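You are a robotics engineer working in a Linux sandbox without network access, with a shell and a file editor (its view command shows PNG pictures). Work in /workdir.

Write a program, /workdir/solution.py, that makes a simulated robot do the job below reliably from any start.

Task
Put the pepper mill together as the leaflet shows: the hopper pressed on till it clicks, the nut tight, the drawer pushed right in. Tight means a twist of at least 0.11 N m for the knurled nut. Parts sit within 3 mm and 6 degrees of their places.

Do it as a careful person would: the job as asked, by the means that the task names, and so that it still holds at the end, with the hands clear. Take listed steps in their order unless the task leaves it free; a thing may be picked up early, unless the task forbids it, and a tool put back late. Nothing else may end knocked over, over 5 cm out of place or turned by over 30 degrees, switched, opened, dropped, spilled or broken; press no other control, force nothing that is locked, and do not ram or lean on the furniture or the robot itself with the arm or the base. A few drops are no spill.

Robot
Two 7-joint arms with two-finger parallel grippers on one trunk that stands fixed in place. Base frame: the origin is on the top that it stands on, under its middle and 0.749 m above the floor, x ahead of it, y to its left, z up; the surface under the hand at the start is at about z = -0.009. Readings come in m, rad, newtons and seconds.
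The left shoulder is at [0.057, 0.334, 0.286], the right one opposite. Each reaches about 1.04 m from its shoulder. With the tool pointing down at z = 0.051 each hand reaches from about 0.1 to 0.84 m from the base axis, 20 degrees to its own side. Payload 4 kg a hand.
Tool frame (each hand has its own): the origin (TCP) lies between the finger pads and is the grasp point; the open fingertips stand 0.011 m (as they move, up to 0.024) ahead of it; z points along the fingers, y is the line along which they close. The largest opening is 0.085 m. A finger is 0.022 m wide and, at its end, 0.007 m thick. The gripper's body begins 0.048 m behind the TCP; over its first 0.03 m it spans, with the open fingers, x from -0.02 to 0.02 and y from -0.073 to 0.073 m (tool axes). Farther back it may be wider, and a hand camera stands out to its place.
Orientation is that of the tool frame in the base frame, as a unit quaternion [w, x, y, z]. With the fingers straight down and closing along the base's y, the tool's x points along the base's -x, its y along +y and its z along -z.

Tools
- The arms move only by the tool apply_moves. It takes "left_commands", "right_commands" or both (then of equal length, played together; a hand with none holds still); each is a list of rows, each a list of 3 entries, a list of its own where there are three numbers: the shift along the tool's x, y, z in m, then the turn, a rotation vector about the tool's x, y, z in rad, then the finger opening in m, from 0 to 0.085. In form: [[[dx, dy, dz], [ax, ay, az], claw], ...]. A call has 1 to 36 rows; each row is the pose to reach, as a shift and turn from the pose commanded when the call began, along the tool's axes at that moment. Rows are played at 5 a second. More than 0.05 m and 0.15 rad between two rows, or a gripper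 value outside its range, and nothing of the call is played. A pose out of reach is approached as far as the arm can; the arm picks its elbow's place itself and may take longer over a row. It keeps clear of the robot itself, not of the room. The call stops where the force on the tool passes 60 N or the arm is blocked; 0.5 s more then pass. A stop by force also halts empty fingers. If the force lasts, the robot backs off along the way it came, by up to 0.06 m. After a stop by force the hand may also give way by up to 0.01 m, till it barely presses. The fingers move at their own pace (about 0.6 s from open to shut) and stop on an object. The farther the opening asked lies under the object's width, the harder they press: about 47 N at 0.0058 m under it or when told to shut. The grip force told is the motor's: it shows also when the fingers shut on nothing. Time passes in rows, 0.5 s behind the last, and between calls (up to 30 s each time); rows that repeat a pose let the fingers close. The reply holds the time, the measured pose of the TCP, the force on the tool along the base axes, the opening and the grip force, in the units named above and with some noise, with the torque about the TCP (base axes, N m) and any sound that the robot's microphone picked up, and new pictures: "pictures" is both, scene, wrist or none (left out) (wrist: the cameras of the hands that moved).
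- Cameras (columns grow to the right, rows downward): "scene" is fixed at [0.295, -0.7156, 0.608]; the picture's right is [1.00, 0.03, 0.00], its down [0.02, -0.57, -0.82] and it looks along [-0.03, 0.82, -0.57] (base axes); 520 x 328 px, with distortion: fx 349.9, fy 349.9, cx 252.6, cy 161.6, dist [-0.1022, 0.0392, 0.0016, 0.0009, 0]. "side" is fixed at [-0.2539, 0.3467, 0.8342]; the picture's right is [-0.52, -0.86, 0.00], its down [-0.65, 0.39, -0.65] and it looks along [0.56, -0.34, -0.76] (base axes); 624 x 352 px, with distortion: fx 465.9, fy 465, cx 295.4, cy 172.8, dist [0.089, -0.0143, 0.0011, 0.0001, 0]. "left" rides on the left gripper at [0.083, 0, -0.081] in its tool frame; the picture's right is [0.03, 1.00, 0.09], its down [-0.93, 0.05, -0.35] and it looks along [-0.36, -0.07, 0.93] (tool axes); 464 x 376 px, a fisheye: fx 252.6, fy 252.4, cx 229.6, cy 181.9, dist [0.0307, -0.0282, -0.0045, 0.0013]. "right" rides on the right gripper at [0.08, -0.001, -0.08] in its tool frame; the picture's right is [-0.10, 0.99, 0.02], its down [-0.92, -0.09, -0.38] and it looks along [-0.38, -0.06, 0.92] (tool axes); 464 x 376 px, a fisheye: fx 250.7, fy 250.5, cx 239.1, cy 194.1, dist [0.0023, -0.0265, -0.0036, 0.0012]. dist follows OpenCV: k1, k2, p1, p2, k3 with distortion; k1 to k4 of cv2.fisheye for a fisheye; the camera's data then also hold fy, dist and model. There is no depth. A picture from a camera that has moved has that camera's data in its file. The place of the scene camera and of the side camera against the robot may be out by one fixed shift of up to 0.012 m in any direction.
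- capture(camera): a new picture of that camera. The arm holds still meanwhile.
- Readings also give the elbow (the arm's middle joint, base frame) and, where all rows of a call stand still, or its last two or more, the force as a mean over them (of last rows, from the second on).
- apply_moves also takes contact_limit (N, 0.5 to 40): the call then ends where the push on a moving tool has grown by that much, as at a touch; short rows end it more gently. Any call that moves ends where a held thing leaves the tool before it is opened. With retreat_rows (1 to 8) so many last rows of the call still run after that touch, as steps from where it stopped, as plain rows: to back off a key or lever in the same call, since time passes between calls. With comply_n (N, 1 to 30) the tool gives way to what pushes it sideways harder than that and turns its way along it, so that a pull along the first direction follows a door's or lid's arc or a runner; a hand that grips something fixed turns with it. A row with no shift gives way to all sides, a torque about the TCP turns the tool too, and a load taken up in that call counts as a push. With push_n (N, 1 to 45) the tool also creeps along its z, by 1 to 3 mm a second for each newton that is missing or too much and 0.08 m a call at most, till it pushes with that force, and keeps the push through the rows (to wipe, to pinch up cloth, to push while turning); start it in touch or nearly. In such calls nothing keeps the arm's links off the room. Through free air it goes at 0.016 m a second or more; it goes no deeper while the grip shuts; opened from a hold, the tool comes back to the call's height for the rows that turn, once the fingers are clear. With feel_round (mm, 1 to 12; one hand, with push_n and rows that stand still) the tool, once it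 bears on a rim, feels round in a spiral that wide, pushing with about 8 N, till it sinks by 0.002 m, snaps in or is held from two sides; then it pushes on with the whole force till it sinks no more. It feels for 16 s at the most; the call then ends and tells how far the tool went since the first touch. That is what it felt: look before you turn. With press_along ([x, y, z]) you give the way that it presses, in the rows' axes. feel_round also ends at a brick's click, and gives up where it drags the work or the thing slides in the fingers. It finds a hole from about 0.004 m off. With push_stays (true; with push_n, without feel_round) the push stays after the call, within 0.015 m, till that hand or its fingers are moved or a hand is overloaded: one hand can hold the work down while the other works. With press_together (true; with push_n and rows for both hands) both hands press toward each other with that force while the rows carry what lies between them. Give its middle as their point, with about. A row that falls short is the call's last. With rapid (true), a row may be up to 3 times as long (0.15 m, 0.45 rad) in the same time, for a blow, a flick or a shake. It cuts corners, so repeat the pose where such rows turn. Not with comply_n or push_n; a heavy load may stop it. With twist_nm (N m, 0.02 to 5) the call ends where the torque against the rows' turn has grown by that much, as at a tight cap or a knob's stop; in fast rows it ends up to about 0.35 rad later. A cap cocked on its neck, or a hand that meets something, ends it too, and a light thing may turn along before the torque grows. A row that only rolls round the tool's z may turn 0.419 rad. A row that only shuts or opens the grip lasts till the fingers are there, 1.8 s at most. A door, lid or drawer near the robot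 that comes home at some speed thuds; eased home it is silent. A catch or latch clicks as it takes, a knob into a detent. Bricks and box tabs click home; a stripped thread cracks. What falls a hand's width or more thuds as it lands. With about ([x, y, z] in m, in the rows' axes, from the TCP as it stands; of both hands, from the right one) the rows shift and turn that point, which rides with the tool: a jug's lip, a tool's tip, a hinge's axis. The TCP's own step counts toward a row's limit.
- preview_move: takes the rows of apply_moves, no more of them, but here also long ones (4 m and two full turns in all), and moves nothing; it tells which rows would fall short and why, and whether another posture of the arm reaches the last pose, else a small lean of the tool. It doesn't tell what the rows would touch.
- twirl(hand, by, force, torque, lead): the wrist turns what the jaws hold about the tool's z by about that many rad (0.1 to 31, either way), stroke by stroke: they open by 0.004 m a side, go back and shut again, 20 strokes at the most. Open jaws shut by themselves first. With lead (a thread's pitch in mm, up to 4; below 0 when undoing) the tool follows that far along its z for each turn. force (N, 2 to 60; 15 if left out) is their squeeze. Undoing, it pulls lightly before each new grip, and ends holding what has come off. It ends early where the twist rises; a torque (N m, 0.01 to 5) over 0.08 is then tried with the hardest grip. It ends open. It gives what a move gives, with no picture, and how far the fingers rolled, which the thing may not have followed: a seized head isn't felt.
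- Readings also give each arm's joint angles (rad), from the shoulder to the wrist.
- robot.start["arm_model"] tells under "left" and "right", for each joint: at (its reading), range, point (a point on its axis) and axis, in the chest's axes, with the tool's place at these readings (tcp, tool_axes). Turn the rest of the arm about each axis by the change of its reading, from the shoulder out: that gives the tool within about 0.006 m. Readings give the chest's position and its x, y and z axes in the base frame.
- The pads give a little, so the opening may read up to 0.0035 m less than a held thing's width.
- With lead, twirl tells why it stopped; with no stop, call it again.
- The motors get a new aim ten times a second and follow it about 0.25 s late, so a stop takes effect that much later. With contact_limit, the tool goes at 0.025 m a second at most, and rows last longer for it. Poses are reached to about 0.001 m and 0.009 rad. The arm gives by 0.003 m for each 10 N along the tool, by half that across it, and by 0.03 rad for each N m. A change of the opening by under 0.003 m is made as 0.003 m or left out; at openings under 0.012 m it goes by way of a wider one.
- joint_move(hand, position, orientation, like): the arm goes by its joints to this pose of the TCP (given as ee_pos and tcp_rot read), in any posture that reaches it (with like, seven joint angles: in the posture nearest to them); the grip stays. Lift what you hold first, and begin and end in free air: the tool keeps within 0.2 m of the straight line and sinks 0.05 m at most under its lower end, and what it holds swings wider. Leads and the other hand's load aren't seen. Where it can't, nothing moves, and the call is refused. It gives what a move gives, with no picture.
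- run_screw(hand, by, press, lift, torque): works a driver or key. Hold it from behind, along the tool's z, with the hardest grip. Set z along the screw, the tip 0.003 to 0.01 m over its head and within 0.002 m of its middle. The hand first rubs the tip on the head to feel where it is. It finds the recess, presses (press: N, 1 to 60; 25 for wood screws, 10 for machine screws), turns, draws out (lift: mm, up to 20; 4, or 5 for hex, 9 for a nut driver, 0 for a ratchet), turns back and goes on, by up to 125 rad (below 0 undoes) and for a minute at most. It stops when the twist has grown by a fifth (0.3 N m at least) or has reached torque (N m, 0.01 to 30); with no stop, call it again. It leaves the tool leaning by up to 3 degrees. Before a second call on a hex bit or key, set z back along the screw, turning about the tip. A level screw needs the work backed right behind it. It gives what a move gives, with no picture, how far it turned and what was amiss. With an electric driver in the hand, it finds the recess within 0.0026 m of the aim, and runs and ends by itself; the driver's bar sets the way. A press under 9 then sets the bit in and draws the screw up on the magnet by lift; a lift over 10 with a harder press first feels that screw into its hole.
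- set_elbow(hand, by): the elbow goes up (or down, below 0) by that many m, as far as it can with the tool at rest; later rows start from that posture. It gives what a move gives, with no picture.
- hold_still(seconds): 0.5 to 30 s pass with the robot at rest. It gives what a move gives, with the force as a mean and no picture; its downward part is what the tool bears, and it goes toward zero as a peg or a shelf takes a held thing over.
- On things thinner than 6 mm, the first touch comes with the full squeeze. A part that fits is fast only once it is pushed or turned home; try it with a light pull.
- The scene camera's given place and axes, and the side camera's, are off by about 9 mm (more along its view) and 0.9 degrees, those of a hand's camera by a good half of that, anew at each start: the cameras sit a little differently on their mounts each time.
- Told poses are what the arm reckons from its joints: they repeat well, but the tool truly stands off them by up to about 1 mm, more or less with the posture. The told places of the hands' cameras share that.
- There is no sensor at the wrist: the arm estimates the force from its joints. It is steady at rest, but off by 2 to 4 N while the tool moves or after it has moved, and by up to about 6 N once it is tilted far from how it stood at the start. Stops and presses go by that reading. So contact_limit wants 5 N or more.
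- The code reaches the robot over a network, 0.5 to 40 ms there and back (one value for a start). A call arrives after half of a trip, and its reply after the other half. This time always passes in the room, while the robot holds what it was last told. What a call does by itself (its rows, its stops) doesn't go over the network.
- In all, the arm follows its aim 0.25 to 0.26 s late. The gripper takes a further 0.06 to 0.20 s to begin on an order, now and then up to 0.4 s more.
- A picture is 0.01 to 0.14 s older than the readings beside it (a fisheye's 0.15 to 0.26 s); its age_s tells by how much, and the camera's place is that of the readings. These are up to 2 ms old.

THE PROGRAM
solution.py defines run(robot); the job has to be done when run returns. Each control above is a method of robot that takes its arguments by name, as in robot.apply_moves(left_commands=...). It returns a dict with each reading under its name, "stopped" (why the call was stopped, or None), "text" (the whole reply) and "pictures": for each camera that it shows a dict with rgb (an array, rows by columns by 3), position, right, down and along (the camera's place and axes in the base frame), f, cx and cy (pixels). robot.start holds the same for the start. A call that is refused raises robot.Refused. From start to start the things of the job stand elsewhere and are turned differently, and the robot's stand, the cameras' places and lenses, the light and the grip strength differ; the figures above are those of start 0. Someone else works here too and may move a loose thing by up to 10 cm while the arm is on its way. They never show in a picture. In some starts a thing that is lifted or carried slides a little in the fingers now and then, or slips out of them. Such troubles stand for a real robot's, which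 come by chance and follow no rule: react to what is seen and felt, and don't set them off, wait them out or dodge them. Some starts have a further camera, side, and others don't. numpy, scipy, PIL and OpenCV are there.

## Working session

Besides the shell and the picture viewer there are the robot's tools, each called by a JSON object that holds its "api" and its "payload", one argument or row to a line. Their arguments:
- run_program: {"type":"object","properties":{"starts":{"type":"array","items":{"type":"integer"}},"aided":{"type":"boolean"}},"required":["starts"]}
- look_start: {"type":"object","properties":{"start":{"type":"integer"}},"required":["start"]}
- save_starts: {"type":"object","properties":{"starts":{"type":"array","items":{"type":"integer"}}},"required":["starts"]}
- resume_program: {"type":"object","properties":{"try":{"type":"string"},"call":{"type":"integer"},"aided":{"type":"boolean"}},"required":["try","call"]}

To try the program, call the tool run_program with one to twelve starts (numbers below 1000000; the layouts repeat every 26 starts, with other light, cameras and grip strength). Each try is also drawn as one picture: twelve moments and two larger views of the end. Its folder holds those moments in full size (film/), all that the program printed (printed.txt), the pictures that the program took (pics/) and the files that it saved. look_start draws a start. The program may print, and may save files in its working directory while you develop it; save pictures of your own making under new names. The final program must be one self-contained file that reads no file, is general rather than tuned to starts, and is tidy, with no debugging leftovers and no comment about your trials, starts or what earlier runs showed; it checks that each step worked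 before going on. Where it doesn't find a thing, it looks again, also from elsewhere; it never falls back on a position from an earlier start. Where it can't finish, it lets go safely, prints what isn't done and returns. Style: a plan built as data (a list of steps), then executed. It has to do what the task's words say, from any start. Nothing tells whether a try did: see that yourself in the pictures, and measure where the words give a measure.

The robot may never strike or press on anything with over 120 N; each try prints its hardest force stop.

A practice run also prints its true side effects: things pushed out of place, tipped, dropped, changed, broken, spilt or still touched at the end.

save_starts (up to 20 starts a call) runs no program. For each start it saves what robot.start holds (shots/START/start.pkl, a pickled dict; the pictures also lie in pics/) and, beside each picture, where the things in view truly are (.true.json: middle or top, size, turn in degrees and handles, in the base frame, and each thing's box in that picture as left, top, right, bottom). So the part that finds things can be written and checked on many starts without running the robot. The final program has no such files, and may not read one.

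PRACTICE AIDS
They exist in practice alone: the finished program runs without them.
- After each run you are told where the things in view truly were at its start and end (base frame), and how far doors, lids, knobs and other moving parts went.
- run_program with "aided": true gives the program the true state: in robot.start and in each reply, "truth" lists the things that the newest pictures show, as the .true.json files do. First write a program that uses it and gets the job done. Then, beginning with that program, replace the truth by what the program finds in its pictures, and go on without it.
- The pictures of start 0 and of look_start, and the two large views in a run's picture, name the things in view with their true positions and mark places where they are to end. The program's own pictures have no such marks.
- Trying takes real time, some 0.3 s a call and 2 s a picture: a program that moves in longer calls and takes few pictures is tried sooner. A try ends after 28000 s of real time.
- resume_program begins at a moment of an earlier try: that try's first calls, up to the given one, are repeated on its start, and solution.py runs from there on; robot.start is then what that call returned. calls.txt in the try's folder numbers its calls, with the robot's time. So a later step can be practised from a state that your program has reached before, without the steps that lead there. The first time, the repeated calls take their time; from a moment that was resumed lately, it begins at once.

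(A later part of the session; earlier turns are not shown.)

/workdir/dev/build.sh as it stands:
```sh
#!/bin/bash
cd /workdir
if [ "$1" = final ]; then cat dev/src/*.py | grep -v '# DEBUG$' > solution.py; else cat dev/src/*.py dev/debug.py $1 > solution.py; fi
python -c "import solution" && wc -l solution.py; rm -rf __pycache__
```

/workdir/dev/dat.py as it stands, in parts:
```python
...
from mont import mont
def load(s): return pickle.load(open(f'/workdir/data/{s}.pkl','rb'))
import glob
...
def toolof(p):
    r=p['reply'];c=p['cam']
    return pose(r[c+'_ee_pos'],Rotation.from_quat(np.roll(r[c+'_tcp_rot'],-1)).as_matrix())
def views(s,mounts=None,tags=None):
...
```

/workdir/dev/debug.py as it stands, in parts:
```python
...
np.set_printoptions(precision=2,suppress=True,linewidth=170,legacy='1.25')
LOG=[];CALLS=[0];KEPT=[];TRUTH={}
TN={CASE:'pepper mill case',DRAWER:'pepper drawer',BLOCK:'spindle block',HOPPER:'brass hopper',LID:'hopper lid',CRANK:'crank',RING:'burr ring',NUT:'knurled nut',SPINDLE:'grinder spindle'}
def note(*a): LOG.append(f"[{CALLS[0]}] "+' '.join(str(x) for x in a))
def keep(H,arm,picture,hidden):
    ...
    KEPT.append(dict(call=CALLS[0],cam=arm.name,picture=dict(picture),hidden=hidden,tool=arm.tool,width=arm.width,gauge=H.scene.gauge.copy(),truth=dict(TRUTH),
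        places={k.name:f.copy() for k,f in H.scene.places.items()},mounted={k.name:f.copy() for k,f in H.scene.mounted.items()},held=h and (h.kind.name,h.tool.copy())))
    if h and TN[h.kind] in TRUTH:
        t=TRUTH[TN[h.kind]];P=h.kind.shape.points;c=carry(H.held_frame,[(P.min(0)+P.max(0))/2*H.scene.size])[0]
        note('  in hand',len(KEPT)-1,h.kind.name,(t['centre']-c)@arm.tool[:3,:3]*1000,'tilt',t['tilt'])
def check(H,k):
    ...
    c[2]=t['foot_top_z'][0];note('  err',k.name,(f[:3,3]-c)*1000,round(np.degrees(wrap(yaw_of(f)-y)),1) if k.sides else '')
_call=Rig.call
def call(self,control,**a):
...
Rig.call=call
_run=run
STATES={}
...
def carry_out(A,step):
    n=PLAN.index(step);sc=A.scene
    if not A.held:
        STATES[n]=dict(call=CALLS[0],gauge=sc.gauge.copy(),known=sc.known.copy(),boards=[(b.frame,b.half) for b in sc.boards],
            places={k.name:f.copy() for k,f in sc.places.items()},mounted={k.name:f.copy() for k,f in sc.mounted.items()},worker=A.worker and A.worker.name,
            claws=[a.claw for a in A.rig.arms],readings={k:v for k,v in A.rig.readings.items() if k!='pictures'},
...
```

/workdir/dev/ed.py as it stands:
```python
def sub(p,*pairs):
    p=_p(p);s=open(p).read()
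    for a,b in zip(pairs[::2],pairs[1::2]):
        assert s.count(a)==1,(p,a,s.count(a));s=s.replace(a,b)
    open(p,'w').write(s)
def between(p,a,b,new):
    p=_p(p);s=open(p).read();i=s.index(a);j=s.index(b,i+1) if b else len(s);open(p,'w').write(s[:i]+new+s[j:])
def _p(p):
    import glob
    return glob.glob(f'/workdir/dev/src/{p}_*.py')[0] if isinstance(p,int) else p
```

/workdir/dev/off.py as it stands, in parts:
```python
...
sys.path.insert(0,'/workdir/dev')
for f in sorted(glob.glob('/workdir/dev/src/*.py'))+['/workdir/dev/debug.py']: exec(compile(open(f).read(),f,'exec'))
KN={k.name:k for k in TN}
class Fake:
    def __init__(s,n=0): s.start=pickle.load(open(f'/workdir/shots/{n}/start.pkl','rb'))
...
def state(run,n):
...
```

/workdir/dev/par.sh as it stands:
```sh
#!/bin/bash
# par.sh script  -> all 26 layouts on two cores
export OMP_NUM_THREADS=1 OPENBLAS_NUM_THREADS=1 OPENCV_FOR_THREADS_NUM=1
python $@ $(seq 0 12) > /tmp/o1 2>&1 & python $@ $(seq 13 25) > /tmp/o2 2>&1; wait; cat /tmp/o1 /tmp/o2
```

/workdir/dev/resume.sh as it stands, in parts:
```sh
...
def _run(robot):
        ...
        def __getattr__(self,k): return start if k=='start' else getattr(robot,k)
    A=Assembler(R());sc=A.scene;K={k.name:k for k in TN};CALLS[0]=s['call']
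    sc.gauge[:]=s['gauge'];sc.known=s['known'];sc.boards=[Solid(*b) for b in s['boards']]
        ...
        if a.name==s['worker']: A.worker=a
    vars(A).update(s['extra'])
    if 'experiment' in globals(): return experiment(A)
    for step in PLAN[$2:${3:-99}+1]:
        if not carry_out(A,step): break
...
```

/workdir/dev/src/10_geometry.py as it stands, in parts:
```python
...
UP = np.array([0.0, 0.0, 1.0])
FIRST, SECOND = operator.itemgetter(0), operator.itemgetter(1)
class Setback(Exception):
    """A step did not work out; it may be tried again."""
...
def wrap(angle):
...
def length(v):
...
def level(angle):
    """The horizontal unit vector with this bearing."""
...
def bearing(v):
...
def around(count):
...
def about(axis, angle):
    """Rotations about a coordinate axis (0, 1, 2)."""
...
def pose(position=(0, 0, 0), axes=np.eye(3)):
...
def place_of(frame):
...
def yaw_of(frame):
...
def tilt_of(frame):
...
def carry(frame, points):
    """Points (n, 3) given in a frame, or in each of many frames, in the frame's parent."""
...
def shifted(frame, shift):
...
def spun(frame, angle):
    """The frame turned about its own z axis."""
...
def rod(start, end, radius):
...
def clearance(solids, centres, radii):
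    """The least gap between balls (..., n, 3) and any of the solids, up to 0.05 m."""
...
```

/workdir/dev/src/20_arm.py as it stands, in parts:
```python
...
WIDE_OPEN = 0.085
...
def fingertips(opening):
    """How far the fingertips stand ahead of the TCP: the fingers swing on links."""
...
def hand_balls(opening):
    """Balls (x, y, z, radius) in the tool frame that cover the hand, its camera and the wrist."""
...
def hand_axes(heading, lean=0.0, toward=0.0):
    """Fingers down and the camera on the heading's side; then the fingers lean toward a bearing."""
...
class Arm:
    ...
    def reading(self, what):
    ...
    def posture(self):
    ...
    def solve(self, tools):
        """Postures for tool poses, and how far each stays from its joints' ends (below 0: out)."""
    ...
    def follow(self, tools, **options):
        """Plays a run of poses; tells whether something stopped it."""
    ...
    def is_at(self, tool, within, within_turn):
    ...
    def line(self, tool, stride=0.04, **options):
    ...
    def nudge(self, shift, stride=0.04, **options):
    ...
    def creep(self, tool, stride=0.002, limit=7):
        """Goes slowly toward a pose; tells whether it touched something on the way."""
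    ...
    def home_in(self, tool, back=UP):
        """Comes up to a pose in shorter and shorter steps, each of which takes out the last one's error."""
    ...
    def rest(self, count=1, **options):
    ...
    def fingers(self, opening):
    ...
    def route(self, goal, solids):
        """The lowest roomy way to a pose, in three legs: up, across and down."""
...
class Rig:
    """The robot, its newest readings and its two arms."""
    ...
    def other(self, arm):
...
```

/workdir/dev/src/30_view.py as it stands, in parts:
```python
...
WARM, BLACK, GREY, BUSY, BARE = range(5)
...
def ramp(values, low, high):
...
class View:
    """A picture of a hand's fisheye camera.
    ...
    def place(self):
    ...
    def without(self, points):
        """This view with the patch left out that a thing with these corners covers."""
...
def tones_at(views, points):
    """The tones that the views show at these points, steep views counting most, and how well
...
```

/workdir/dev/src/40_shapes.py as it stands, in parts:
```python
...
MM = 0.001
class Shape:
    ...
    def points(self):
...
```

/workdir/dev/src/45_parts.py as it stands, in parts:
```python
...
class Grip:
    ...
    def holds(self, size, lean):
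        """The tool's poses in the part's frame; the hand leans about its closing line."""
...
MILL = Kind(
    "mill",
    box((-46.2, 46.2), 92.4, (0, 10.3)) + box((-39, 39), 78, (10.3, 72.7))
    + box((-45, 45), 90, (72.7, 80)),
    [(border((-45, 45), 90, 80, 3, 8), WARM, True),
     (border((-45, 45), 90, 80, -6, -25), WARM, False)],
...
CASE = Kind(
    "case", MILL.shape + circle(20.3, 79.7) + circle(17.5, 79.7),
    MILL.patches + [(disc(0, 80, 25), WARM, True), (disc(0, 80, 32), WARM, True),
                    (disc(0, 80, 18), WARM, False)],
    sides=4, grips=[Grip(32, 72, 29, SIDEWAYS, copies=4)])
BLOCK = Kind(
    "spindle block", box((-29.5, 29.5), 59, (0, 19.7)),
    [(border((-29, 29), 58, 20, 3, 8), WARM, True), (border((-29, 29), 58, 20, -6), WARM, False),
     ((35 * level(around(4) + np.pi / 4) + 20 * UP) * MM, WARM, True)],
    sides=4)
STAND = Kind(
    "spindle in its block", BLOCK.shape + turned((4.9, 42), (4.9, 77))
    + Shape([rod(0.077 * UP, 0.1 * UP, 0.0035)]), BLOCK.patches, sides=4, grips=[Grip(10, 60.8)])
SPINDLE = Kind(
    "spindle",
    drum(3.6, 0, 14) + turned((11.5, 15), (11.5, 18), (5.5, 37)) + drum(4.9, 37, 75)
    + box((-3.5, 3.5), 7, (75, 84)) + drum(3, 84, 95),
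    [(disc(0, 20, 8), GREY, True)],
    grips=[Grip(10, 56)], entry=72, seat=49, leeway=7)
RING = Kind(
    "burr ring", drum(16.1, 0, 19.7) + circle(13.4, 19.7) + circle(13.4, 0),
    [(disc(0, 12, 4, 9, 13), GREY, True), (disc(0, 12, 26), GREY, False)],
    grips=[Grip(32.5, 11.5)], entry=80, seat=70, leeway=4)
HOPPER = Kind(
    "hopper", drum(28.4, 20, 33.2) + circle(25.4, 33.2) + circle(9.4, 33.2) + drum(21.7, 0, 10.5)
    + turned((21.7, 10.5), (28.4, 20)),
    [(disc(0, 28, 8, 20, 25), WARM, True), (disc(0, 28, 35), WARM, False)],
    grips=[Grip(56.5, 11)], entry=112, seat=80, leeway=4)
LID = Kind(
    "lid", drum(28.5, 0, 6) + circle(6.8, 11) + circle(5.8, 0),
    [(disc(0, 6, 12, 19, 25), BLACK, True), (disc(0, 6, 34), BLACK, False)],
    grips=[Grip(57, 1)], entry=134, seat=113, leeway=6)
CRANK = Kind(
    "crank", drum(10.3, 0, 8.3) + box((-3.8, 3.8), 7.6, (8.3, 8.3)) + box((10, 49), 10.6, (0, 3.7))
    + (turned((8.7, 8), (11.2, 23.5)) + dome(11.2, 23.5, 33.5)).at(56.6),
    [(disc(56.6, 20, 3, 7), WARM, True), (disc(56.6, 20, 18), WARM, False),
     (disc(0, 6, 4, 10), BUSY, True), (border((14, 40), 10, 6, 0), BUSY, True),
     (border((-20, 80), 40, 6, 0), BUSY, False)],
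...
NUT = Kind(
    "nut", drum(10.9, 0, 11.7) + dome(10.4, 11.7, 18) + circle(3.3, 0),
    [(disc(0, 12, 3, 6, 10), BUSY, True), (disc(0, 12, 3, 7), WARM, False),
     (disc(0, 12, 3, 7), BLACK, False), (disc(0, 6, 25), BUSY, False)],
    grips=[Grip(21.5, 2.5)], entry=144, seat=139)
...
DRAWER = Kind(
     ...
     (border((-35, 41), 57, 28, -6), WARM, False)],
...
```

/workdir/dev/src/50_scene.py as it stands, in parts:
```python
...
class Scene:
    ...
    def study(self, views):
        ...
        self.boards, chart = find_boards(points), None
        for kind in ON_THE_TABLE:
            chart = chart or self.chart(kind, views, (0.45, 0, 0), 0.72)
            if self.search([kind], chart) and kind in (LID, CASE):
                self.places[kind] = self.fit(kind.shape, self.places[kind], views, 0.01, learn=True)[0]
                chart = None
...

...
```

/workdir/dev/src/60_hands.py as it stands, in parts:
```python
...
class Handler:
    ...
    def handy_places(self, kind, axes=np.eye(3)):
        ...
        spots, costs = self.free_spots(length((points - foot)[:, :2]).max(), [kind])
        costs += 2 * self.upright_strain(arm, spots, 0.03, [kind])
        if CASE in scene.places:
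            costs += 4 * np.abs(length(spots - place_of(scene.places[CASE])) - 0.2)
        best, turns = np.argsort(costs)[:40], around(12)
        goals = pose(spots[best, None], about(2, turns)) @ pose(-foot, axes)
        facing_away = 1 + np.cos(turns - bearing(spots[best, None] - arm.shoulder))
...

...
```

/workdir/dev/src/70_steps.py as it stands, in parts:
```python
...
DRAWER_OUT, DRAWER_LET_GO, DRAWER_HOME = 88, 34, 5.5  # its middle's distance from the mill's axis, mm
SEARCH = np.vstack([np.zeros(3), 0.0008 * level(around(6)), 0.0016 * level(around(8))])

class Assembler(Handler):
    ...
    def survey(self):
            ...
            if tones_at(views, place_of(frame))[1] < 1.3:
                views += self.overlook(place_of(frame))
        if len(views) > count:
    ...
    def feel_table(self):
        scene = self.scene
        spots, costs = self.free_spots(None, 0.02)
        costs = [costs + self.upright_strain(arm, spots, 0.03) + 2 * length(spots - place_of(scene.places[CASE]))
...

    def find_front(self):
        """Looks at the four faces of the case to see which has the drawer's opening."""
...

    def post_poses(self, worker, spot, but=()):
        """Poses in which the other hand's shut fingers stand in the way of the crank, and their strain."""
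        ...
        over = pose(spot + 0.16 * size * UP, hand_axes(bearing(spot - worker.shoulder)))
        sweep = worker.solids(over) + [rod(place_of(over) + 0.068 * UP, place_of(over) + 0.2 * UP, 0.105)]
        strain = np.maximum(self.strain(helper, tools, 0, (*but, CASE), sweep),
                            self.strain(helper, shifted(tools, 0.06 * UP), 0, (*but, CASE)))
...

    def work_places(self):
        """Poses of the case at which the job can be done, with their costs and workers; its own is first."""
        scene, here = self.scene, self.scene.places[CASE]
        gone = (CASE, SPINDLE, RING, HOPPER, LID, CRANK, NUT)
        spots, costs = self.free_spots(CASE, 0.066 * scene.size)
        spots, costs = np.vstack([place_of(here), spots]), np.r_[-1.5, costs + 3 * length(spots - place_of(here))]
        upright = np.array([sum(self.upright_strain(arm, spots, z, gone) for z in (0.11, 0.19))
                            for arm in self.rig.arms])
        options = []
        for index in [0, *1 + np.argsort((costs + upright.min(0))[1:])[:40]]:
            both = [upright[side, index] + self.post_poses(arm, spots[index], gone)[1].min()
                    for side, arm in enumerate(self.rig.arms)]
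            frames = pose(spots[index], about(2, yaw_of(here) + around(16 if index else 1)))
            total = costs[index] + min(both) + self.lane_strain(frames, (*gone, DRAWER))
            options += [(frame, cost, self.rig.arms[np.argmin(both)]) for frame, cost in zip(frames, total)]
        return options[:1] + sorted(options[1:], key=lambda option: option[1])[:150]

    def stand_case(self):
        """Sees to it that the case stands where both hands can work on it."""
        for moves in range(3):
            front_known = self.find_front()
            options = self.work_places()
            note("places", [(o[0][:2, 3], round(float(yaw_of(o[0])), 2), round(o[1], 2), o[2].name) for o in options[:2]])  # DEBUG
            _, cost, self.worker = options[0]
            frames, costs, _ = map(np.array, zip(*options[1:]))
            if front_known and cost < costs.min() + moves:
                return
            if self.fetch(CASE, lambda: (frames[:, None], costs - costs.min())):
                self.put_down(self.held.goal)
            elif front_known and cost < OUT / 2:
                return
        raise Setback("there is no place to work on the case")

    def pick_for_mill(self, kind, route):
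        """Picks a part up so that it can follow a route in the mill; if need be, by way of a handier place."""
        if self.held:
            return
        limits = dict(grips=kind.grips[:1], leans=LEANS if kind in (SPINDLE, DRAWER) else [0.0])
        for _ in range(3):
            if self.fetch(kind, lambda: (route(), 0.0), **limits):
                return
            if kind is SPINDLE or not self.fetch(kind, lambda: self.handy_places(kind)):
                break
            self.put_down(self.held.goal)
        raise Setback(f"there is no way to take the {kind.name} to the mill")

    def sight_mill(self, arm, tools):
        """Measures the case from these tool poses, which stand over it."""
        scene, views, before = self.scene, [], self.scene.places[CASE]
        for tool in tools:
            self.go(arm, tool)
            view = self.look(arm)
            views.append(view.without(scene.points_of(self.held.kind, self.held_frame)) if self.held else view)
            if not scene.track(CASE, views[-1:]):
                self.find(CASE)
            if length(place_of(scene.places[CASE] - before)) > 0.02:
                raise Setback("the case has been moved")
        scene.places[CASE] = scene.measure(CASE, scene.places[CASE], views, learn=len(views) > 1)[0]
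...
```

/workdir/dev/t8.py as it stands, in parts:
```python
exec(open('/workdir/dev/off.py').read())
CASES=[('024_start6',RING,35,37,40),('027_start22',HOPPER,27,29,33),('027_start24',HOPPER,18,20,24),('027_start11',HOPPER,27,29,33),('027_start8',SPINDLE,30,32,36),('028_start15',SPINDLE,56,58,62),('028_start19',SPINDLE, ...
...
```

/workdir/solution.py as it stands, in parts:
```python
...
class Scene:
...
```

```bash
cd /workdir; python - <<'E'
exec(open('dev/ed.py').read())
sub(70,'''                views += self.overlook(place_of(frame))''','''                views += self.tour(lambda arm: self.opposite_viewpoints(arm, place_of(frame), HIGH))''',
'''        for kind in ON_THE_TABLE:
            if kind not in scene.places:
                self.find(kind)
''','''        for form in ON_THE_TABLE:
            self.locate(form.part)
''',"self.free_spots(None, 0.02)","self.free_spots(0.02)","self.free_spots(CASE, 0.066 * scene.size)","self.free_spots(0.066 * scene.size, [CASE])")
between(70,'    def find_front(','    def post_poses(','''    def sight_mill(self, views):
        """Measures the case in fresh views."""
        scene, before = self.scene, self.scene.places[CASE]
        if not views or not scene.track(CASE, views[-1:]):
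            self.find(CASE)
        if not views or length(place_of(scene.places[CASE] - before)) > 0.012:
            raise Setback("the case was not where it had been seen")
        scene.places[CASE] = scene.measure(CASE, scene.places[CASE], views, learn=len(views) > 1)[0]
        check(self, CASE)  # DEBUG
        return views

    def find_front(self):
        """Looks at the four faces of the case; tells whether it is clear which has the drawer's opening."""
        scene = self.scene
        top, faces = place_of(scene.in_mill(z=80)), yaw_of(scene.places[CASE]) + around(4)
        views = self.sight_mill(self.tour(lambda arm: [
            min((self.viewpoint(arm, top + 0.07 * level(face + turn), face + turn) for turn in (0, 0.4, -0.4)),
                key=FIRST) for face in faces]))
        shades = [scene.lintel_shade(scene.in_mill(turn=turn), views) for turn in around(4)]
        note("shades", shades)  # DEBUG
        fronts = [turn for turn, shade in zip(around(4), shades) if (shade or 0) > 0.25]
        fronts = fronts or [turn for turn, shade in zip(around(4), shades) if shade is None]
        if len(fronts) == 1:
            scene.places[CASE] = scene.in_mill(turn=fronts[0])
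            scene.mounted = {kind: spun(pose(), -fronts[0]) @ seat for kind, seat in scene.mounted.items()}
        check(self, CASE)  # DEBUG
        return len(fronts) == 1

''')
between(70,'    def stand_case(',None,'''    def stand_case(self):
        """Sees to it that the case stands where both hands can work on it."""
        self.locate(CASE)
        for moves in range(3):
            front_known = self.find_front()
            options = self.work_places()
            note("places", [(o[0][:2, 3], round(float(yaw_of(o[0])), 2), round(o[1], 2), o[2].name) for o in options[:2]])  # DEBUG
            _, cost, self.worker = options[0]
            frames, costs, _ = map(np.array, zip(*options[1:]))
            if front_known and cost < costs.min() + moves:
                return
            if self.fetch(CASE, lambda: (frames[:, None], costs - costs.min())):
                self.put_down(self.held.goal)
            elif front_known and cost < OUT / 2:
                return
        raise Setback("there is no place to work on the case")

    def pick_for_mill(self, kind, route):
        """Picks a part up so that it can follow a route in the mill; if need be, by way of a handier place."""
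        for _ in range(6):
            form = self.locate(kind)
            leans = LEANS if form in (STAND, DRAWER) else STEEP_LEANS if kind is SPINDLE else [0.0]
            if ((form is kind or kind is SPINDLE)
                    and self.fetch(form, lambda: (route(), 0.0), grips=form.grips[:1], leans=leans)):
                return
            self.make_handy(form)
        raise Setback(f"there is no way to take the {kind.name} to the mill")

    def way_down(self, kind):
        """For each of many turns, a part's poses over the mill and in its seat."""
        heights = (100 if kind is SPINDLE else 160, kind.seat)
        return np.stack([self.scene.in_mill(z=z, turn=around(24)) for z in heights], 1)

    def look_past_load(self):
        view = self.look(self.held.arm)
        self.sight_load(view)
        return view.without(self.scene.points_of(self.held.kind, self.held.frame))

    def hover(self):
        """Brings the held part over the mill and measures the case from two sides; returns the part's turn."""
        hold, arm, turns, views = self.held, self.held.arm, around(24), []
        tools = self.way_down(hold.kind) @ hold.tool
        strain = self.strain(arm, tools, arm.width + 0.012, [CASE]).max(1)
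        sweep = ndimage.maximum_filter1d(strain, 9 if hold.kind is CRANK else 1, mode="wrap")
        last = (sweep + 0.5 * np.roll(strain, 12).clip(None, 3)).argmin()
        first = (strain + 1.5 * np.cos(turns - turns[last])).argmin()
        note("hover", round(sweep[last], 2), round(strain[first], 2), first, last)  # DEBUG
        if strain[last] > OUT / 2:
            raise Setback(f"the {arm.name} hand cannot reach the mill")
        for index in [first] * (first != last) + [last]:
            self.go(arm, self.way_down(hold.kind)[index, 0] @ hold.tool)
            views.append(self.look_past_load())
        self.sight_mill(views)
        return turns[last]

    def lower_into_seat(self, tries):
        """Lowers the held part at one (shift, turn) after another till it sinks to its seat."""
        scene, hold, arm, kind = self.scene, self.held, self.held.arm, self.held.kind

        def tool(height):
            return shifted(scene.in_mill(z=height, turn=turn) @ hold.tool, shift)

        def proud():
            return (arm.tool - tool(kind.seat))[2, 3] / MM

        for count, (shift, turn) in enumerate(tries):
            arm.line(tool(kind.entry + 14), 0.012)
            for gap in (9, 6, 4, 3, kind.seat - 3 - kind.entry):
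                if arm.creep(tool(kind.entry + gap), 0.005 if gap > 0 else 0.002):
                    break
            note("lower", kind.name, shift * 1000, round(turn, 2), round(proud(), 1), (arm.tool - tool(0))[:2, 3] * 1000, arm.reading("contact_force"))  # DEBUG
            if proud() > kind.leeway and (proud() < kind.leeway + 8 or count % 4 == 1):
                self.sight_load(self.look(arm))
            if proud() < kind.leeway:
                return turn
            arm.nudge((tool(kind.entry + 12) - arm.tool)[2, 3] * UP, 0.008)
        raise Setback(f"the {kind.name} did not go into its seat")

    def mount(self, kind):
        """Puts a part on the mill's axis."""
        scene = self.scene
        if not self.held:
            self.pick_for_mill(kind, lambda: self.way_down(kind)[::2, :1])
            self.held.tries = 9 if kind is SPINDLE else 1
        arm, turn = self.held.arm, self.hover()
        self.rig.heard = ""
        if kind is CRANK:
            turn = self.lower_into_seat((np.zeros(3), turn + 0.1 * step) for step in range(-9, 10))
        else:
            self.lower_into_seat((shift, turn) for shift in SEARCH)
        self.let_go()
        scene.mounted[kind] = spun(pose(kind.seat * MM * scene.size * UP), turn)
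        arm.nudge((scene.in_mill(z=205) - arm.tool)[2, 3] * UP, 0.015)

    def over_mill(self, height, opening):
        """The worker's upright poses with the fingertips at a height over the mill's foot, and their strain."""
        tools = pose(place_of(self.scene.in_mill(z=height)) + fingertips(opening) * UP, hand_axes(around(12)))
        return tools, self.strain(self.worker, tools, opening, [CASE])

    def sight_from_above(self):
        tools, strain = self.over_mill(204, WIDE_OPEN)
        first = (strain[:6] + strain[6:]).argmin()
        viewpoints = [(strain[index], tools[index]) for index in (first, first + 6)]
        return self.sight_mill(self.tour(lambda arm: viewpoints, [self.worker]))

    def touch_from_above(self, height, opening):
        """Sets the worker's fingertips on the mill; returns how far above this height they touch, in mm."""
        arm = self.worker
        tools, strain = self.over_mill(height, opening)
        tool = tools[(strain + 0.1 * np.abs(arm.solve(tools)[0][:, 6] - arm.posture[6])).argmin()]
        self.go(arm, shifted(tool, 0.045 * UP))
        arm.fingers(opening)
        arm.home_in(shifted(tool, 0.01 * UP))
        arm.creep(shifted(tool, -0.008 * UP), 0.001, 6)
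        note("touch", height, (arm.tool - tool)[2, 3] / MM, self.rig.reply["stopped"], arm.reading("contact_force"))  # DEBUG
        return (arm.tool - tool)[2, 3] / MM

    def press_hopper(self):
        """Presses on the hopper's rim with both fingertips, ever harder, till it clicks."""
        def clicked():
            return "snap" in self.rig.heard or "click" in self.rig.heard

        if clicked():
            return
        self.sight_from_above()
        self.touch_from_above(LID.seat, 0.0538 * self.scene.size - 0.007)
        for force in (15, 25, 35, 45):
            if not clicked():
                self.worker.rest(12, push_n=force)
                note("press", force, self.rig.heard, self.worker.tool[2, 3] * 1000, self.worker.width * 1000)  # DEBUG
        self.worker.nudge(0.07 * UP, 0.015)
        if not clicked():
            raise Setback("the hopper did not click")

    def sight_crank(self):
        """Measures the case and the way that the crank points."""
        scene, views, found = self.scene, self.sight_from_above(), []
        knob = CRANK.patches[0][0] * scene.size
        for turn, droop in itertools.product(around(24), (0.05, 0.2)):
            guess = scene.in_mill(z=CRANK.seat + 1, turn=turn) @ pose(axes=about(1, droop))
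            if min(tones_at([view], carry(guess, knob))[0][:, BARE].mean() for view in views) < 0.5:
                frame, support = scene.fit(CRANK.shape, guess, views, 0.008, free=(3, 4, 5))
                found.append((frame, support * tones_at(views, carry(frame, knob))[0][:, WARM].mean()))
        frame, merit = max(found, key=SECOND, default=(None, 0))
        note("crank", sorted(round(s, 2) for _, s in found)[::-1][:6], found and np.degrees([yaw_of(frame), tilt_of(frame)]))  # DEBUG
        if merit < 0.12:
            raise Setback("the crank is not seen on the mill")
        scene.mounted[CRANK] = np.linalg.inv(scene.places[CASE]) @ frame
        return frame

    def round_nut(self, tool):
        """Sets the worker's open fingers round the nut."""
        self.go(self.worker, shifted(tool, 0.035 * UP), alone=False)
        self.worker.fingers(0.034)
        self.worker.home_in(tool)
        if not self.worker.is_at(tool, 0.003, 0.04):
            raise Setback("the fingers did not get down to the nut")

    def screw_down(self):
        """Turns the nut till the torque has been reached twice over."""
        scene, arm = self.scene, self.worker
        height, tight = NUT.seat + 2.5, 0
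        for _ in range(8):
            middle = place_of(scene.in_mill(z=height)) + fingertips(0.0215) * UP
            self.round_nut(pose(middle, hand_axes(bearing(middle - arm.shoulder))))
            start = arm.tool
            stop = str(self.rig.call("twirl", hand=arm.name, by=12, force=20, torque=0.22, lead=1.0)["stopped"])
            note("twirl", stop, self.rig.reply.get("fingers rolled"), (arm.tool - start)[:3, 3] * 1000, arm.tool[:2, 2], self.rig.heard)  # DEBUG
            height = max(height + (arm.tool - start)[2, 3] / MM, NUT_TIGHT + 2)
            tight = tight + 1 if "torque" in stop else 0
            arm.fingers(0.034)
            arm.nudge(0.05 * UP, 0.015)
            if tight == 2 or "hold nothing" in stop:
                return tight == 2
            scene.track(CASE, [self.look(arm)])
        return False

    def tighten_nut(self):
        """Screws the nut down while the other hand keeps the crank from turning along."""
        scene, arm, helper = self.scene, self.worker, self.rig.other(self.worker)
        if NUT not in scene.mounted:
            self.mount(NUT)
        crank = self.sight_crank()
        posts, strain = self.post_poses(arm, place_of(scene.places[CASE]))
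        ahead = (yaw_of(crank) - bearing(-posts[:, :3, 2])) % (2 * np.pi)
        strain += 0.05 * ahead + 20 * (np.abs(wrap(ahead)) < 0.6)
        note("post", strain.min(), posts[strain.argmin()][:3, 2:].T.round(2).tolist(), helper.solve(posts[strain.argmin()]))  # DEBUG
        if strain.min() > OUT / 2:
            raise Setback("no hand can hold the crank")
        if abs(wrap(ahead[strain.argmin()])) < 0.6:
            self.turn_spindle(1.5 - wrap(ahead[strain.argmin()]))
        post = posts[strain.argmin()]
        helper.fingers(0)
        self.go(helper, shifted(post, 0.05 * UP))
        self.barred[helper].append(post)
        try:
            helper.home_in(post)
            tight = self.screw_down()
        finally:
            self.park(arm)
            helper.nudge(0.006 * level(bearing(post[:3, 2]) + np.pi / 2) - 0.01 * post[:3, 2], 0.006)
            helper.nudge(0.05 * UP, 0.015)
        proud = self.touch_from_above(NUT_TIGHT + 18, 0)
        arm.nudge(0.05 * UP, 0.015)
        if proud < -4 and not tight:
            scene.lost[NUT] = scene.places[CASE] @ scene.mounted.pop(NUT)
        if proud > 3 or not tight:
            raise Setback("the nut did not come down tight")

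    def turn_spindle(self, turn):
        """Turns the crank by way of the nut, and leaves it in the middle of its play on the square."""
        arm, play = self.worker, np.copysign(0.087, turn)
        turns = np.r_[np.linspace(0, turn + play, int(abs(turn + play) / 0.13) + 2), [turn + play] * 3, turn]
        runs = spun(self.over_mill(NUT_TIGHT + 4, 0.0215)[0][:, None], -turns)
        wraps_round = np.ptp(arm.solve(runs)[0][..., 6], axis=1) > 4
        run = runs[(self.strain(arm, runs, 0.034, [CASE]).max(1) + OUT * wraps_round).argmin()]
        self.park(self.rig.other(arm))
        self.round_nut(run[0])
        arm.fingers(0.0215 * self.scene.size - 0.007)
        arm.follow(run[1:])
        arm.fingers(0.034)
        arm.nudge(0.05 * UP, 0.015)
        self.scene.mounted[CRANK] = spun(pose(), turn) @ self.scene.mounted[CRANK]

    def point_crank(self):
        """Turns the crank till it points as on the leaflet."""
        for count in range(5):
            turn = wrap(-yaw_of(self.sight_crank()) + yaw_of(self.scene.places[CASE]) + np.pi / 2)
            if count and abs(turn) < 0.04:
                return
            self.turn_spindle(turn)
        raise Setback("the crank does not point as on the leaflet")

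    def sight_front(self):
        """Measures the case from the front."""
        target, front = place_of(self.scene.in_mill(100, 70)), yaw_of(self.scene.places[CASE])
        return self.sight_mill(self.tour(lambda arm: sorted(
            (self.viewpoint(arm, target, front + turn) for turn in (0, 0.5, -0.5, 1.0, -1.0)), key=FIRST)[:2]))

    def sight_drawer(self):
        """Returns how far the drawer stands out of the case."""
        scene, views = self.scene, self.sight_front()
        found = [scene.fit(DRAWER_FRONT, scene.in_mill(x, DRAWER.seat), views, 0.004,
                           blockers=scene.solids_of(CASE)[2:3]) for x in np.arange(DRAWER_HOME, 60, 5)]
        frame, support = max(found, key=SECOND)
        seat = np.linalg.inv(scene.places[CASE]) @ frame
        note("drawer", [round(s, 2) for _, s in found], place_of(seat) * 1000 / scene.size, yaw_of(seat))  # DEBUG
        if support < 0.3 or abs(seat[1, 3]) > 0.005:
            scene.lost[DRAWER] = scene.places[CASE] @ scene.mounted.pop(DRAWER)
            raise Setback("the drawer is not seen in the case")
        scene.mounted[DRAWER] = seat
        return seat[0, 3] - DRAWER_HOME * MM * scene.size

    def insert_drawer(self):
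        """Slides the drawer as far into the case as the fingers can follow."""
        scene = self.scene
        self.locate(DRAWER)
        views = self.sight_front()
        note("front", scene.lintel_shade(scene.places[CASE], views))  # DEBUG
        if (scene.lintel_shade(scene.places[CASE], views) or 1) < 0.15:
            self.find_front()
        self.pick_for_mill(DRAWER, lambda: np.array([[scene.in_mill(x, DRAWER.seat + z) for x, z in (
            (DRAWER_OUT, 110), (DRAWER_OUT, 0), (DRAWER_LET_GO, 0))]]))
        hold, arm, front = self.held, self.held.arm, scene.places[CASE][:3, 0]

        def tool(x, z):
            return scene.in_mill(x, DRAWER.seat + z) @ hold.tool

        self.go(arm, tool(DRAWER_OUT, 110))
        frame, support = scene.fit(MILL.shape, scene.places[CASE], [self.look_past_load()],
                                   blockers=scene.solids_of(CASE)[3:])
        note("still there", support, place_of(frame - scene.places[CASE]) * 1000)  # DEBUG
        if support < 0.15 or length(place_of(frame - scene.places[CASE])) > 0.005:
            raise Setback("the case has been moved")
        self.go(arm, tool(DRAWER_OUT, 12))
        self.look_past_load()
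        arm.home_in(tool(78, 5), front)
        arm.creep(tool(78, -5), 0.001, 6)
        floor = (arm.tool - tool(78, 0))[2, 3] / MM + 0.8
        note("floor", floor, self.rig.reply["stopped"])  # DEBUG
        arm.nudge(0.006 * UP)
        arm.home_in(tool(76, floor), front)
        touched = arm.creep(tool(DRAWER_LET_GO, floor), 0.003)
        note("slid", touched, arm.reading("contact_force"))  # DEBUG
        self.let_go()
        scene.mounted[DRAWER] = np.linalg.inv(scene.places[CASE]) @ hold.frame
        arm.nudge(0.03 * front - 0.04 * arm.tool[:3, 2], 0.012)

    def push_drawer(self):
        """Pushes the drawer home by its knob, with shut fingers."""
        scene = self.scene
        if DRAWER not in scene.mounted:
            self.insert_drawer()
        out = self.sight_drawer()
        lean, roll = (grid.ravel() for grid in np.meshgrid((0.3, 0.45, 0.6, 0.8), around(4)))
        pushes = pose(axes=hand_axes(roll, lean, np.pi)) @ pose(-fingertips(0) * UP)
        tools = np.array([scene.in_mill(x, 25) @ pushes for x in (68, 115)])
        strain = np.array([self.strain(arm, tools, 0, [CASE], scene.solids_of(CASE)[2:3]).max(0)
                           + length(place_of(arm.tool - scene.places[CASE])) for arm in self.rig.arms])
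        strain += 2 * np.abs(lean - 0.6) + 0.3 * np.abs(np.cos(roll))
        side, index = np.unravel_index(strain.argmin(), strain.shape)
        arm, push = self.rig.arms[side], pushes[index]
        arm.fingers(0)
        self.go(arm, scene.in_mill(82 + out / MM, 25) @ push)
        touched = arm.creep(scene.in_mill(58, 25) @ push, 0.003, 15)
        note("pushed", touched, arm.reading("contact_force"), self.rig.heard)  # DEBUG
        arm.nudge(0.025 * scene.places[CASE][:3, 0], 0.01)
        if self.sight_drawer() > 0.0015:
            raise Setback("the drawer is not right in")

    def withdraw(self):
        if self.held:
            self.held.tries = 0
        self.free_hands()
        for arm in sorted(self.rig.arms, key=lambda arm: -arm.tool[2, 3]):
            self.park(arm)


# ---------------------------------------------------------------------------- the plan

@dataclass
class Step:
    """What is to be the case afterward, the action that brings it about, and its arguments."""
    aim: str
    action: callable
    arguments: tuple = ()
    tries: int = 8
    vital: bool = True  # whether the later steps depend on it


PLAN = [
    Step("the parts found", Assembler.survey, tries=3),
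    Step("the table's height felt", Assembler.feel_table),
    Step("the case in reach of both hands", Assembler.stand_case),
    Step("the spindle in the case", Assembler.mount, (SPINDLE,)),
    Step("the burr ring in the case", Assembler.mount, (RING,)),
    Step("the hopper on the case", Assembler.mount, (HOPPER,)),
    Step("the hopper clicked home", Assembler.press_hopper, tries=3, vital=False),
    Step("the lid on the hopper", Assembler.mount, (LID,)),
    Step("the crank on the spindle's square", Assembler.mount, (CRANK,)),
    Step("the nut on the thread", Assembler.mount, (NUT,)),
    Step("the nut tight", Assembler.tighten_nut, tries=5, vital=False),
    Step("the crank pointing as on the leaflet", Assembler.point_crank, tries=3, vital=False),
    Step("the drawer in its opening", Assembler.insert_drawer),
    Step("the drawer right in", Assembler.push_drawer),
]
FINISH = Step("the hands clear", Assembler.withdraw)


def carry_out(assembler, step):
    """Tries a step till it has worked; tells whether it has."""
    for attempt in range(step.tries):
        try:
            note("==", step.aim, assembler.rig.readings["time"], CALLS[0])  # DEBUG
            if attempt:
                assembler.free_hands()
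            step.action(assembler, *step.arguments)
            return True
        except Setback as setback:
            print(f"{step.aim}: {setback}")
            note("!!", setback)  # DEBUG
    return False


def run(robot):
    assembler, left = Assembler(robot), [*PLAN, FINISH]
    for step in PLAN:
        if carry_out(assembler, step):
            left.remove(step)
        elif step.vital:
            break
    if carry_out(assembler, FINISH):
        left.remove(FINISH)
    print("Not done: " + "; ".join(step.aim for step in left) if left else "The pepper mill is put together.")
''')

p='dev/debug.py'
sub(p,"SPINDLE:'grinder spindle'}","SPINDLE:'grinder spindle',STAND:'spindle block'}\nKEY={f:(k.name if f is k else f'{k.name}#{i}') for k in TN if k is not STAND for i,f in enumerate([k]+k.forms)};KN={v:k for k,v in KEY.items()}",
"places={k.name:f.copy() for k,f in H.scene.places.items()}","places={KEY[k]:f.copy() for k,f in H.scene.places.items()}",
"carry(H.held_frame","carry(h.frame",
"places={k.name:f.copy() for k,f in sc.places.items()}","places={KEY[k]:f.copy() for k,f in sc.places.items()},lost={KEY[k]:f for k,f in sc.lost.items()},heard=A.rig.heard",
"n=PLAN.index(step)","n=(PLAN+[FINISH]).index(step)")
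between(p,"_call=Rig.call","_run=run",'''def logged(rig,control):
    CALLS[0]+=1;r=rig.reply
    for t in r.get('truth',[]): TRUTH[t['name']]=t
    odd=[k for k in r if 'reach' in k or 'short' in k]
    if odd or r.get('heard') or (r['stopped'] and 'as much as was asked' not in r['stopped']): note('  >',control,r['stopped'],odd,r.get('heard',''),*([a.tool[:3,3] for a in rig.arms if len(a.load)]),r['time'])
''')
sub('dev/resume.sh',"K={k.name:k for k in TN}","K=KN","    vars(A).update(s['extra'])","    vars(A).update(s['extra']);A.rig.heard=s['heard'];sc.lost={K[k]:f for k,f in s['lost'].items()}","PLAN[$2:","(PLAN+[FINISH])[$2:")
sub('dev/off.py',"KN={k.name:k for k in TN}\n","")
E
cat > dev/t9.py <<'E'
exec(open('/workdir/dev/off.py').read())
# survey on stored data -> /workdir/data/s{n}.pkl states
def toolof(p):
    r=p['reply'];c=p['cam'];return pose(r[c+'_ee_pos'],Rotation.from_quat(np.roll(r[c+'_tcp_rot'],-1)).as_matrix())
for s in map(int,sys.argv[1:]):
    t0=time.time();D=pickle.load(open(f'/workdir/data/{s}.pkl','rb'));A=Assembler(Fake(s));sc=A.scene;V=[];TRUTH.clear();TRUTH.update(D['truth']);LOG.clear()
    for p in D['pics']:
        if p['cam'] in('left','right') and p['tag']=='survey':
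            b=hand_balls(p['reply'][p['cam']+'_width']);b=b[b[:,2]>-0.09]
            cols=[(*e.shoulder[:2],z,0.048) for e in A.rig.arms for z in np.arange(0.04,0.3,0.04)]
            V.append(View(p,sc.gauge[:6] if p['cam']=='left' else sc.gauge[6:12],np.vstack([np.c_[carry(toolof(p),b[:,:3]),b[:,3]+0.001],cols])))
            for t in p['reply']['truth']: TRUTH[t['name']]=t
    sc.study(V);out=[l.split('[[')[1][:-2].replace('0.','').replace(', ','/') for l in LOG];LOG.clear()
    y=np.radians(TRUTH[TN[CASE]]['yaw'])-np.pi/2
    if CASE in sc.places: F=sc.places[CASE];sc.places[CASE]=spun(F,np.round(wrap(y-yaw_of(F))/(np.pi/2))*np.pi/2)
    for k in ON_THE_TABLE:
        if k in sc.places:
            check(A,k);e=np.array(LOG[-1].split('[')[2].split(']')[0].split(),float)
            if length(e[:2])>6: out.append(f'BAD {k.name} {e.round()}')
        else: out.append('MISS '+k.name)
    print(s,*out,round(time.time()-t0),flush=True)
    STATES.clear();_carry=lambda *a:0;carry_out(A,PLAN[2]);pickle.dump(STATES,open(f'/workdir/data/s{s}.pkl','wb'))
E
dev/build.sh && dev/par.sh dev/t9.py
```

```text
2093 solution.py
0 44/06/05 3/01/01 32/13/08 45/06/03 43/08/06 32/03/02 44/07/06 4/08/07 21
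1 52/08/08 36/01/01 42/06/05 52/08/07 51/11/08 03/01/01 5/17/08 11/07/06 MISS crank MISS nut 24
2 34/1/1 46/01/01 38/07/06 43/08/05 41/12/05 43/04/03 49/09/07 52/07/06 23
3 14/08/04 2/01/01 29/05/05 42/06/04 41/07/05 28/04/04 44/11/09 37/07/06 MISS lid 21
4 26/06/06 42/01/01 32/07/05 33/08/08 43/07/07 27/05/04 11/08/07 53/07/04 MISS burr ring 22
5 47/07/07 42/0/0 3/1/07 37/05/04 34/06/06 31/07/06 25/11/08 37/08/07 22
6 46/05/05 39/01/0 28/12/06 41/05/04 42/06/04 31/03/03 46/13/09 11/07/06 MISS nut 23
7 35/06/06 42/01/01 37/13/07 54/06/05 48/06/06 26/04/02 38/1/07 33/06/06 21
8 38/07/05 23/01/01 33/05/05 49/07/05 45/05/04 36/05/01 47/06/06 49/04/04 21
9 52/07/05 4/01/01 39/06/05 4/07/06 45/1/05 3/03/03 42/17/1 46/17/12 21
10 25/08/05 46/01/01 28/04/04 46/06/04 39/06/06 41/04/03 41/1/09 51/15/09 21
11 3/07/06 48/01/01 37/14/05 47/05/03 45/06/06 42/03/02 5/09/08 52/15/12 21
12 4/07/06 36/02/01 31/07/06 32/1/06 36/19/09 42/03/03 49/09/07 48/11/08 22
13 43/05/05 42/01/01 36/08/06 21/07/05 4/07/05 4/03/02 46/07/06 46/12/08 22
14 42/08/08 34/01/01 26/06/05 4/15/06 38/07/06 5/03/03 49/11/08 13/1/07 MISS nut 22
15 35/09/06 43/01/01 29/14/12 34/13/05 4/09/06 32/04/03 43/1/07 26/2/11 23
16 43/1/07 45/01/01 33/11/05 39/11/06 37/13/06 49/04/03 43/12/09 39/08/08 22
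17 32/1/09 45/01/01 43/15/06 39/1/05 47/13/12 5/04/02 52/11/06 31/05/04 22
18 42/08/06 27/01/01 38/15/05 41/06/04 42/05/05 43/05/05 4/1/09 43/08/05 22
19 53/08/04 38/01/01 24/09/06 21/08/05 41/05/05 34/04/03 4/1/09 44/09/08 24
20 33/08/06 41/01/01 29/09/05 47/11/08 41/1/06 42/04/03 49/09/07 44/06/05 22
21 51/08/05 07/02/01 29/11/07 36/08/07 36/08/06 3/05/04 42/11/1 54/1/08 MISS case 19
22 56/09/05 44/01/01 39/08/06 54/07/07 44/15/06 42/02/02 43/1/09 51/11/08 22
23 47/05/05 48/01/01 32/06/05 42/06/05 38/05/05 38/03/03 46/09/08 41/09/07 21
24 48/06/04 44/01/01 39/16/07 52/06/04 43/1/06 4/05/04 43/08/07 49/08/08 21
25 37/07/06 27/01/0 32/07/05 46/05/04 38/07/06 38/04/03 47/12/08 35/14/06 21
```

```bash
cd /workdir; python - <<'E'
exec(open('dev/ed.py').read())
sub(60,'''        costs += 2 * self.upright_strain(arm, spots, 0.03, [kind])
''','''        mine, other = (self.upright_strain(each, spots, 0.03, [kind]) for each in (arm, self.rig.other(arm)))
        costs += 2 * mine
''','''        best, turns = np.argsort(costs)[:40], around(12)
''','''        best, turns = np.union1d(np.argsort(costs)[:25], np.argsort(costs + 2 * other)[:20]), around(12)
''')
sub(70,'''        sweep = worker.solids(over) + [rod(place_of(over) + 0.068 * UP, place_of(over) + 0.2 * UP, 0.105)]
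''','''        sweep = worker.solids(over, 0.08) + [rod(place_of(over) + 0.068 * UP, place_of(over) + 0.2 * UP, 0.105)]
''')
between(70,'    def work_places(','    def stand_case(','''    def work_places(self):
        """Poses of the case at which the job can be done, with their costs and workers; its own is first."""
        scene, here, arms = self.scene, self.scene.places[CASE], self.rig.arms
        gone = (CASE, RING, HOPPER, LID, CRANK, NUT)
        spots, costs = self.free_spots(CASE_ROOM * scene.size, (*gone, DRAWER))
        for form in set(scene.places) - {CASE, STAND, BLOCK}:
            gap = clearance(scene.solids_of(form), spots[:, None] + 0.01 * UP, CASE_ROOM * scene.size)
            costs += 0.7 * (1 - ramp(gap, 0, 0.045)) + 2.5 * (gap < 0.006)
        spots, costs = np.vstack([place_of(here), spots]), np.r_[-1.5, costs + 3 * length(spots - place_of(here))]
        upright = np.array([sum(self.upright_strain(arm, spots, z, gone) for z in (0.06, 0.11, 0.21)) for arm in arms])
        spindle = scene.places[STAND] @ np.vstack([STAND.grips[0].holds(scene.size, lean) for lean in (0, 0.3, -0.3)])
        costs += 0.5 * np.min([self.strain(arm, spindle, 0.026, [STAND]).min() + strain
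                               for arm, strain in zip(arms, upright)], 0).clip(None, 18) + 0.05 * upright.max(0)
        options = []
        for index in [0, *1 + np.argsort((costs + upright.min(0))[1:])[:60]]:
            both = [upright[side, index] + self.post_poses(arm, spots[index], gone)[1].min()
                    for side, arm in enumerate(arms)]
            frames = pose(spots[index], about(2, yaw_of(here) + around(16 if index else 1)))
            total = costs[index] + min(both) + self.lane_strain(frames, (*gone, DRAWER))
            options += [(frame, cost, arms[np.argmin(both)]) for frame, cost in zip(frames, total)]
            BREAK[tuple(spots[index][:2])] = np.array([costs[index], upright[np.argmin(both), index], min(both) - upright[np.argmin(both), index], total.min() - costs[index] - min(both)])  # DEBUG
        return options[:1] + sorted(options[1:], key=SECOND)[:150]

''')
sub(70,"SEARCH = np.vstack","CASE_ROOM = 0.066  # the radius that the case takes up\nSEARCH = np.vstack")
sub('dev/debug.py',"TRUTH={}","TRUTH={};BREAK={}")
E
cat > dev/t10.py <<'E'
exec(open('/workdir/dev/off.py').read())
np.set_printoptions(precision=1)
for s in map(int,sys.argv[1:]):
    t0=time.time();A,sc=state(f'/workdir/data/s{s}.pkl',2)
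    if CASE not in sc.places: continue
    O=A.work_places();o=O[1];A.worker=o[2];xy=lambda f:f'({f[0,3]:.2f},{f[1,3]:.2f})'
    inway=[k.name[:4] for k in sc.places if k is not CASE and clearance(sc.solids_of(k),place_of(o[0])[None]+0.01*UP,CASE_ROOM*sc.size)<0.006]
    frames,costs,_=map(np.array,zip(*O[1:]));h=A.choose_hold(CASE,frames[:,None],costs-costs.min())
    print(s,xy(O[0][0]),round(O[0][1],1),'|',xy(o[0]),round(o[1],1),o[2].name[0],BREAK[tuple(o[0][:2,3])],inway,'|',LOG[-1][13:],h and xy(h.goal),round(time.time()-t0),flush=True)
E
dev/par.sh dev/t10.py
```

```text
0 (0.31,0.11) -0.8 | (0.28,0.10) 0.7 l [0.2 0.  0.5 0. ] [] |  ('left', 0.0, 32, 0.0) 0.0 (0.28,0.10) 2
1 (0.13,0.12) 103.8 | (0.17,0.08) 0.6 r [ 0.5  0.   0.  -0. ] [] |  ('right', 0.0, 32, 0.0) 0.0 (0.17,0.08) 2
2 (0.28,-0.01) 101.1 | (0.23,-0.05) 0.2 l [ 0.2  0.   0.  -0. ] [] |  ('left', 0.0, 32, 0.0) 0.0 (0.23,-0.05) 1
3 (0.25,-0.10) 0.2 | (0.33,-0.12) 0.3 l [0.3 0.  0.1 0. ] [] |  ('left', 0.0, 32, 0.0) 0.0 (0.33,-0.12) 1
4 (0.38,0.07) -1.1 | (0.35,0.03) 0.3 r [0.2 0.  0.1 0. ] [] |  ('right', 0.0, 32, 0.0) 0.0 (0.35,0.03) 1
5 (0.35,-0.20) 108.6 | (0.33,-0.05) 1.0 l [ 1.  0.  0. -0.] [] |  ('left', 0.0, 32, 0.0) 0.0 (0.33,-0.05) 1
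6 (0.31,-0.13) -0.2 | (0.28,-0.05) 0.3 l [0.3 0.  0.  0. ] [] |  ('left', 0.0, 32, 0.0) 0.0 (0.28,-0.05) 1
7 (0.30,-0.19) -0.9 | (0.30,-0.20) 0.3 l [0.1 0.  0.2 0. ] [] |  ('left', 0.0, 32, 0.0) 0.0 (0.30,-0.20) 1
8 (0.14,0.21) 117.7 | (0.17,0.17) 1.2 r [0.8 0.1 0.3 0. ] [] |  ('right', 0.0, 32, 0.0) 0.0 (0.17,0.17) 1
9 (0.35,-0.05) -1.1 | (0.38,-0.03) 0.2 l [0.1 0.  0.1 0. ] [] |  ('left', 0.0, 32, 0.0) 0.0 (0.38,-0.03) 1
10 (0.30,-0.11) -1.1 | (0.33,-0.10) 0.4 l [0.1 0.  0.3 0. ] [] |  ('left', 0.0, 32, 0.0) 0.0 (0.33,-0.10) 1
11 (0.42,-0.03) -1.0 | (0.40,-0.05) 0.7 r [0.3 0.  0.4 0. ] [] |  ('right', 0.0, 32, 0.0) 0.0 (0.40,-0.05) 1
12 (0.70,-0.33) 0.9 | (0.45,-0.07) 1.2 l [ 1.1  0.   0.  -0. ] [] |  ('right', 0.0, 32, 0.0) 0.5 (0.45,-0.07) 1
13 (0.37,-0.26) 108.2 | (0.10,-0.12) 2.1 l [2.  0.1 0.  0. ] [] |  ('left', 0.0, 32, 0.0) 0.0 (0.10,-0.12) 2
14 (0.26,0.20) 99.3 | (0.28,0.20) 0.2 r [ 0.2  0.   0.  -0. ] [] |  ('right', 0.0, 32, 0.0) 0.0 (0.28,0.20) 1
15 (0.31,0.09) -1.1 | (0.33,0.05) 0.5 r [0.5 0.  0.  0. ] [] |  ('right', 0.0, 32, 0.0) 0.0 (0.33,0.05) 1
16 (0.39,0.03) -1.4 | (0.38,0.03) 0.6 r [ 0.6  0.   0.1 -0. ] [] |  ('right', 0.0, 32, 0.0) 0.0 (0.38,0.03) 1
17 (0.29,0.11) 108.0 | (0.30,0.15) 0.1 r [ 0.1  0.   0.  -0. ] [] |  ('right', 0.0, 32, 0.0) 0.0 (0.30,0.15) 1
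18 (0.08,-0.17) 111.7 | (0.15,-0.12) 1.1 l [ 1.1  0.   0.  -0. ] [] |  ('left', 0.0, 32, 0.0) 0.0 (0.15,-0.12) 1
19 (0.32,-0.22) 98.8 | (0.33,-0.22) 0.2 l [0.1 0.  0.1 0. ] [] |  ('left', 0.0, 32, 0.0) 0.0 (0.33,-0.22) 1
20 (0.33,0.07) 106.5 | (0.30,0.05) 0.1 r [0.1 0.  0.  0. ] [] |  ('right', 0.0, 32, 0.0) 0.0 (0.30,0.05) 1
22 (0.23,0.04) -1.3 | (0.23,0.03) 0.1 l [0.1 0.  0.1 0. ] [] |  ('left', 0.0, 32, 0.0) 0.0 (0.23,0.03) 1
23 (0.36,-0.24) -1.2 | (0.30,-0.17) 0.7 l [ 0.4  0.   0.3 -0. ] [] |  ('left', 0.0, 32, 0.0) 0.0 (0.30,-0.17) 1
24 (0.44,-0.11) -1.1 | (0.42,-0.10) 1.2 l [0.9 0.  0.3 0. ] [] |  ('left', 0.0, 32, 0.0) 0.0 (0.42,-0.10) 1
25 (0.66,-0.01) 100.4 | (0.62,-0.03) 1.1 r [0.3 0.  0.7 0. ] [] |  ('right', 0.0, 32, 0.0) 0.0 (0.62,-0.03) 1
```

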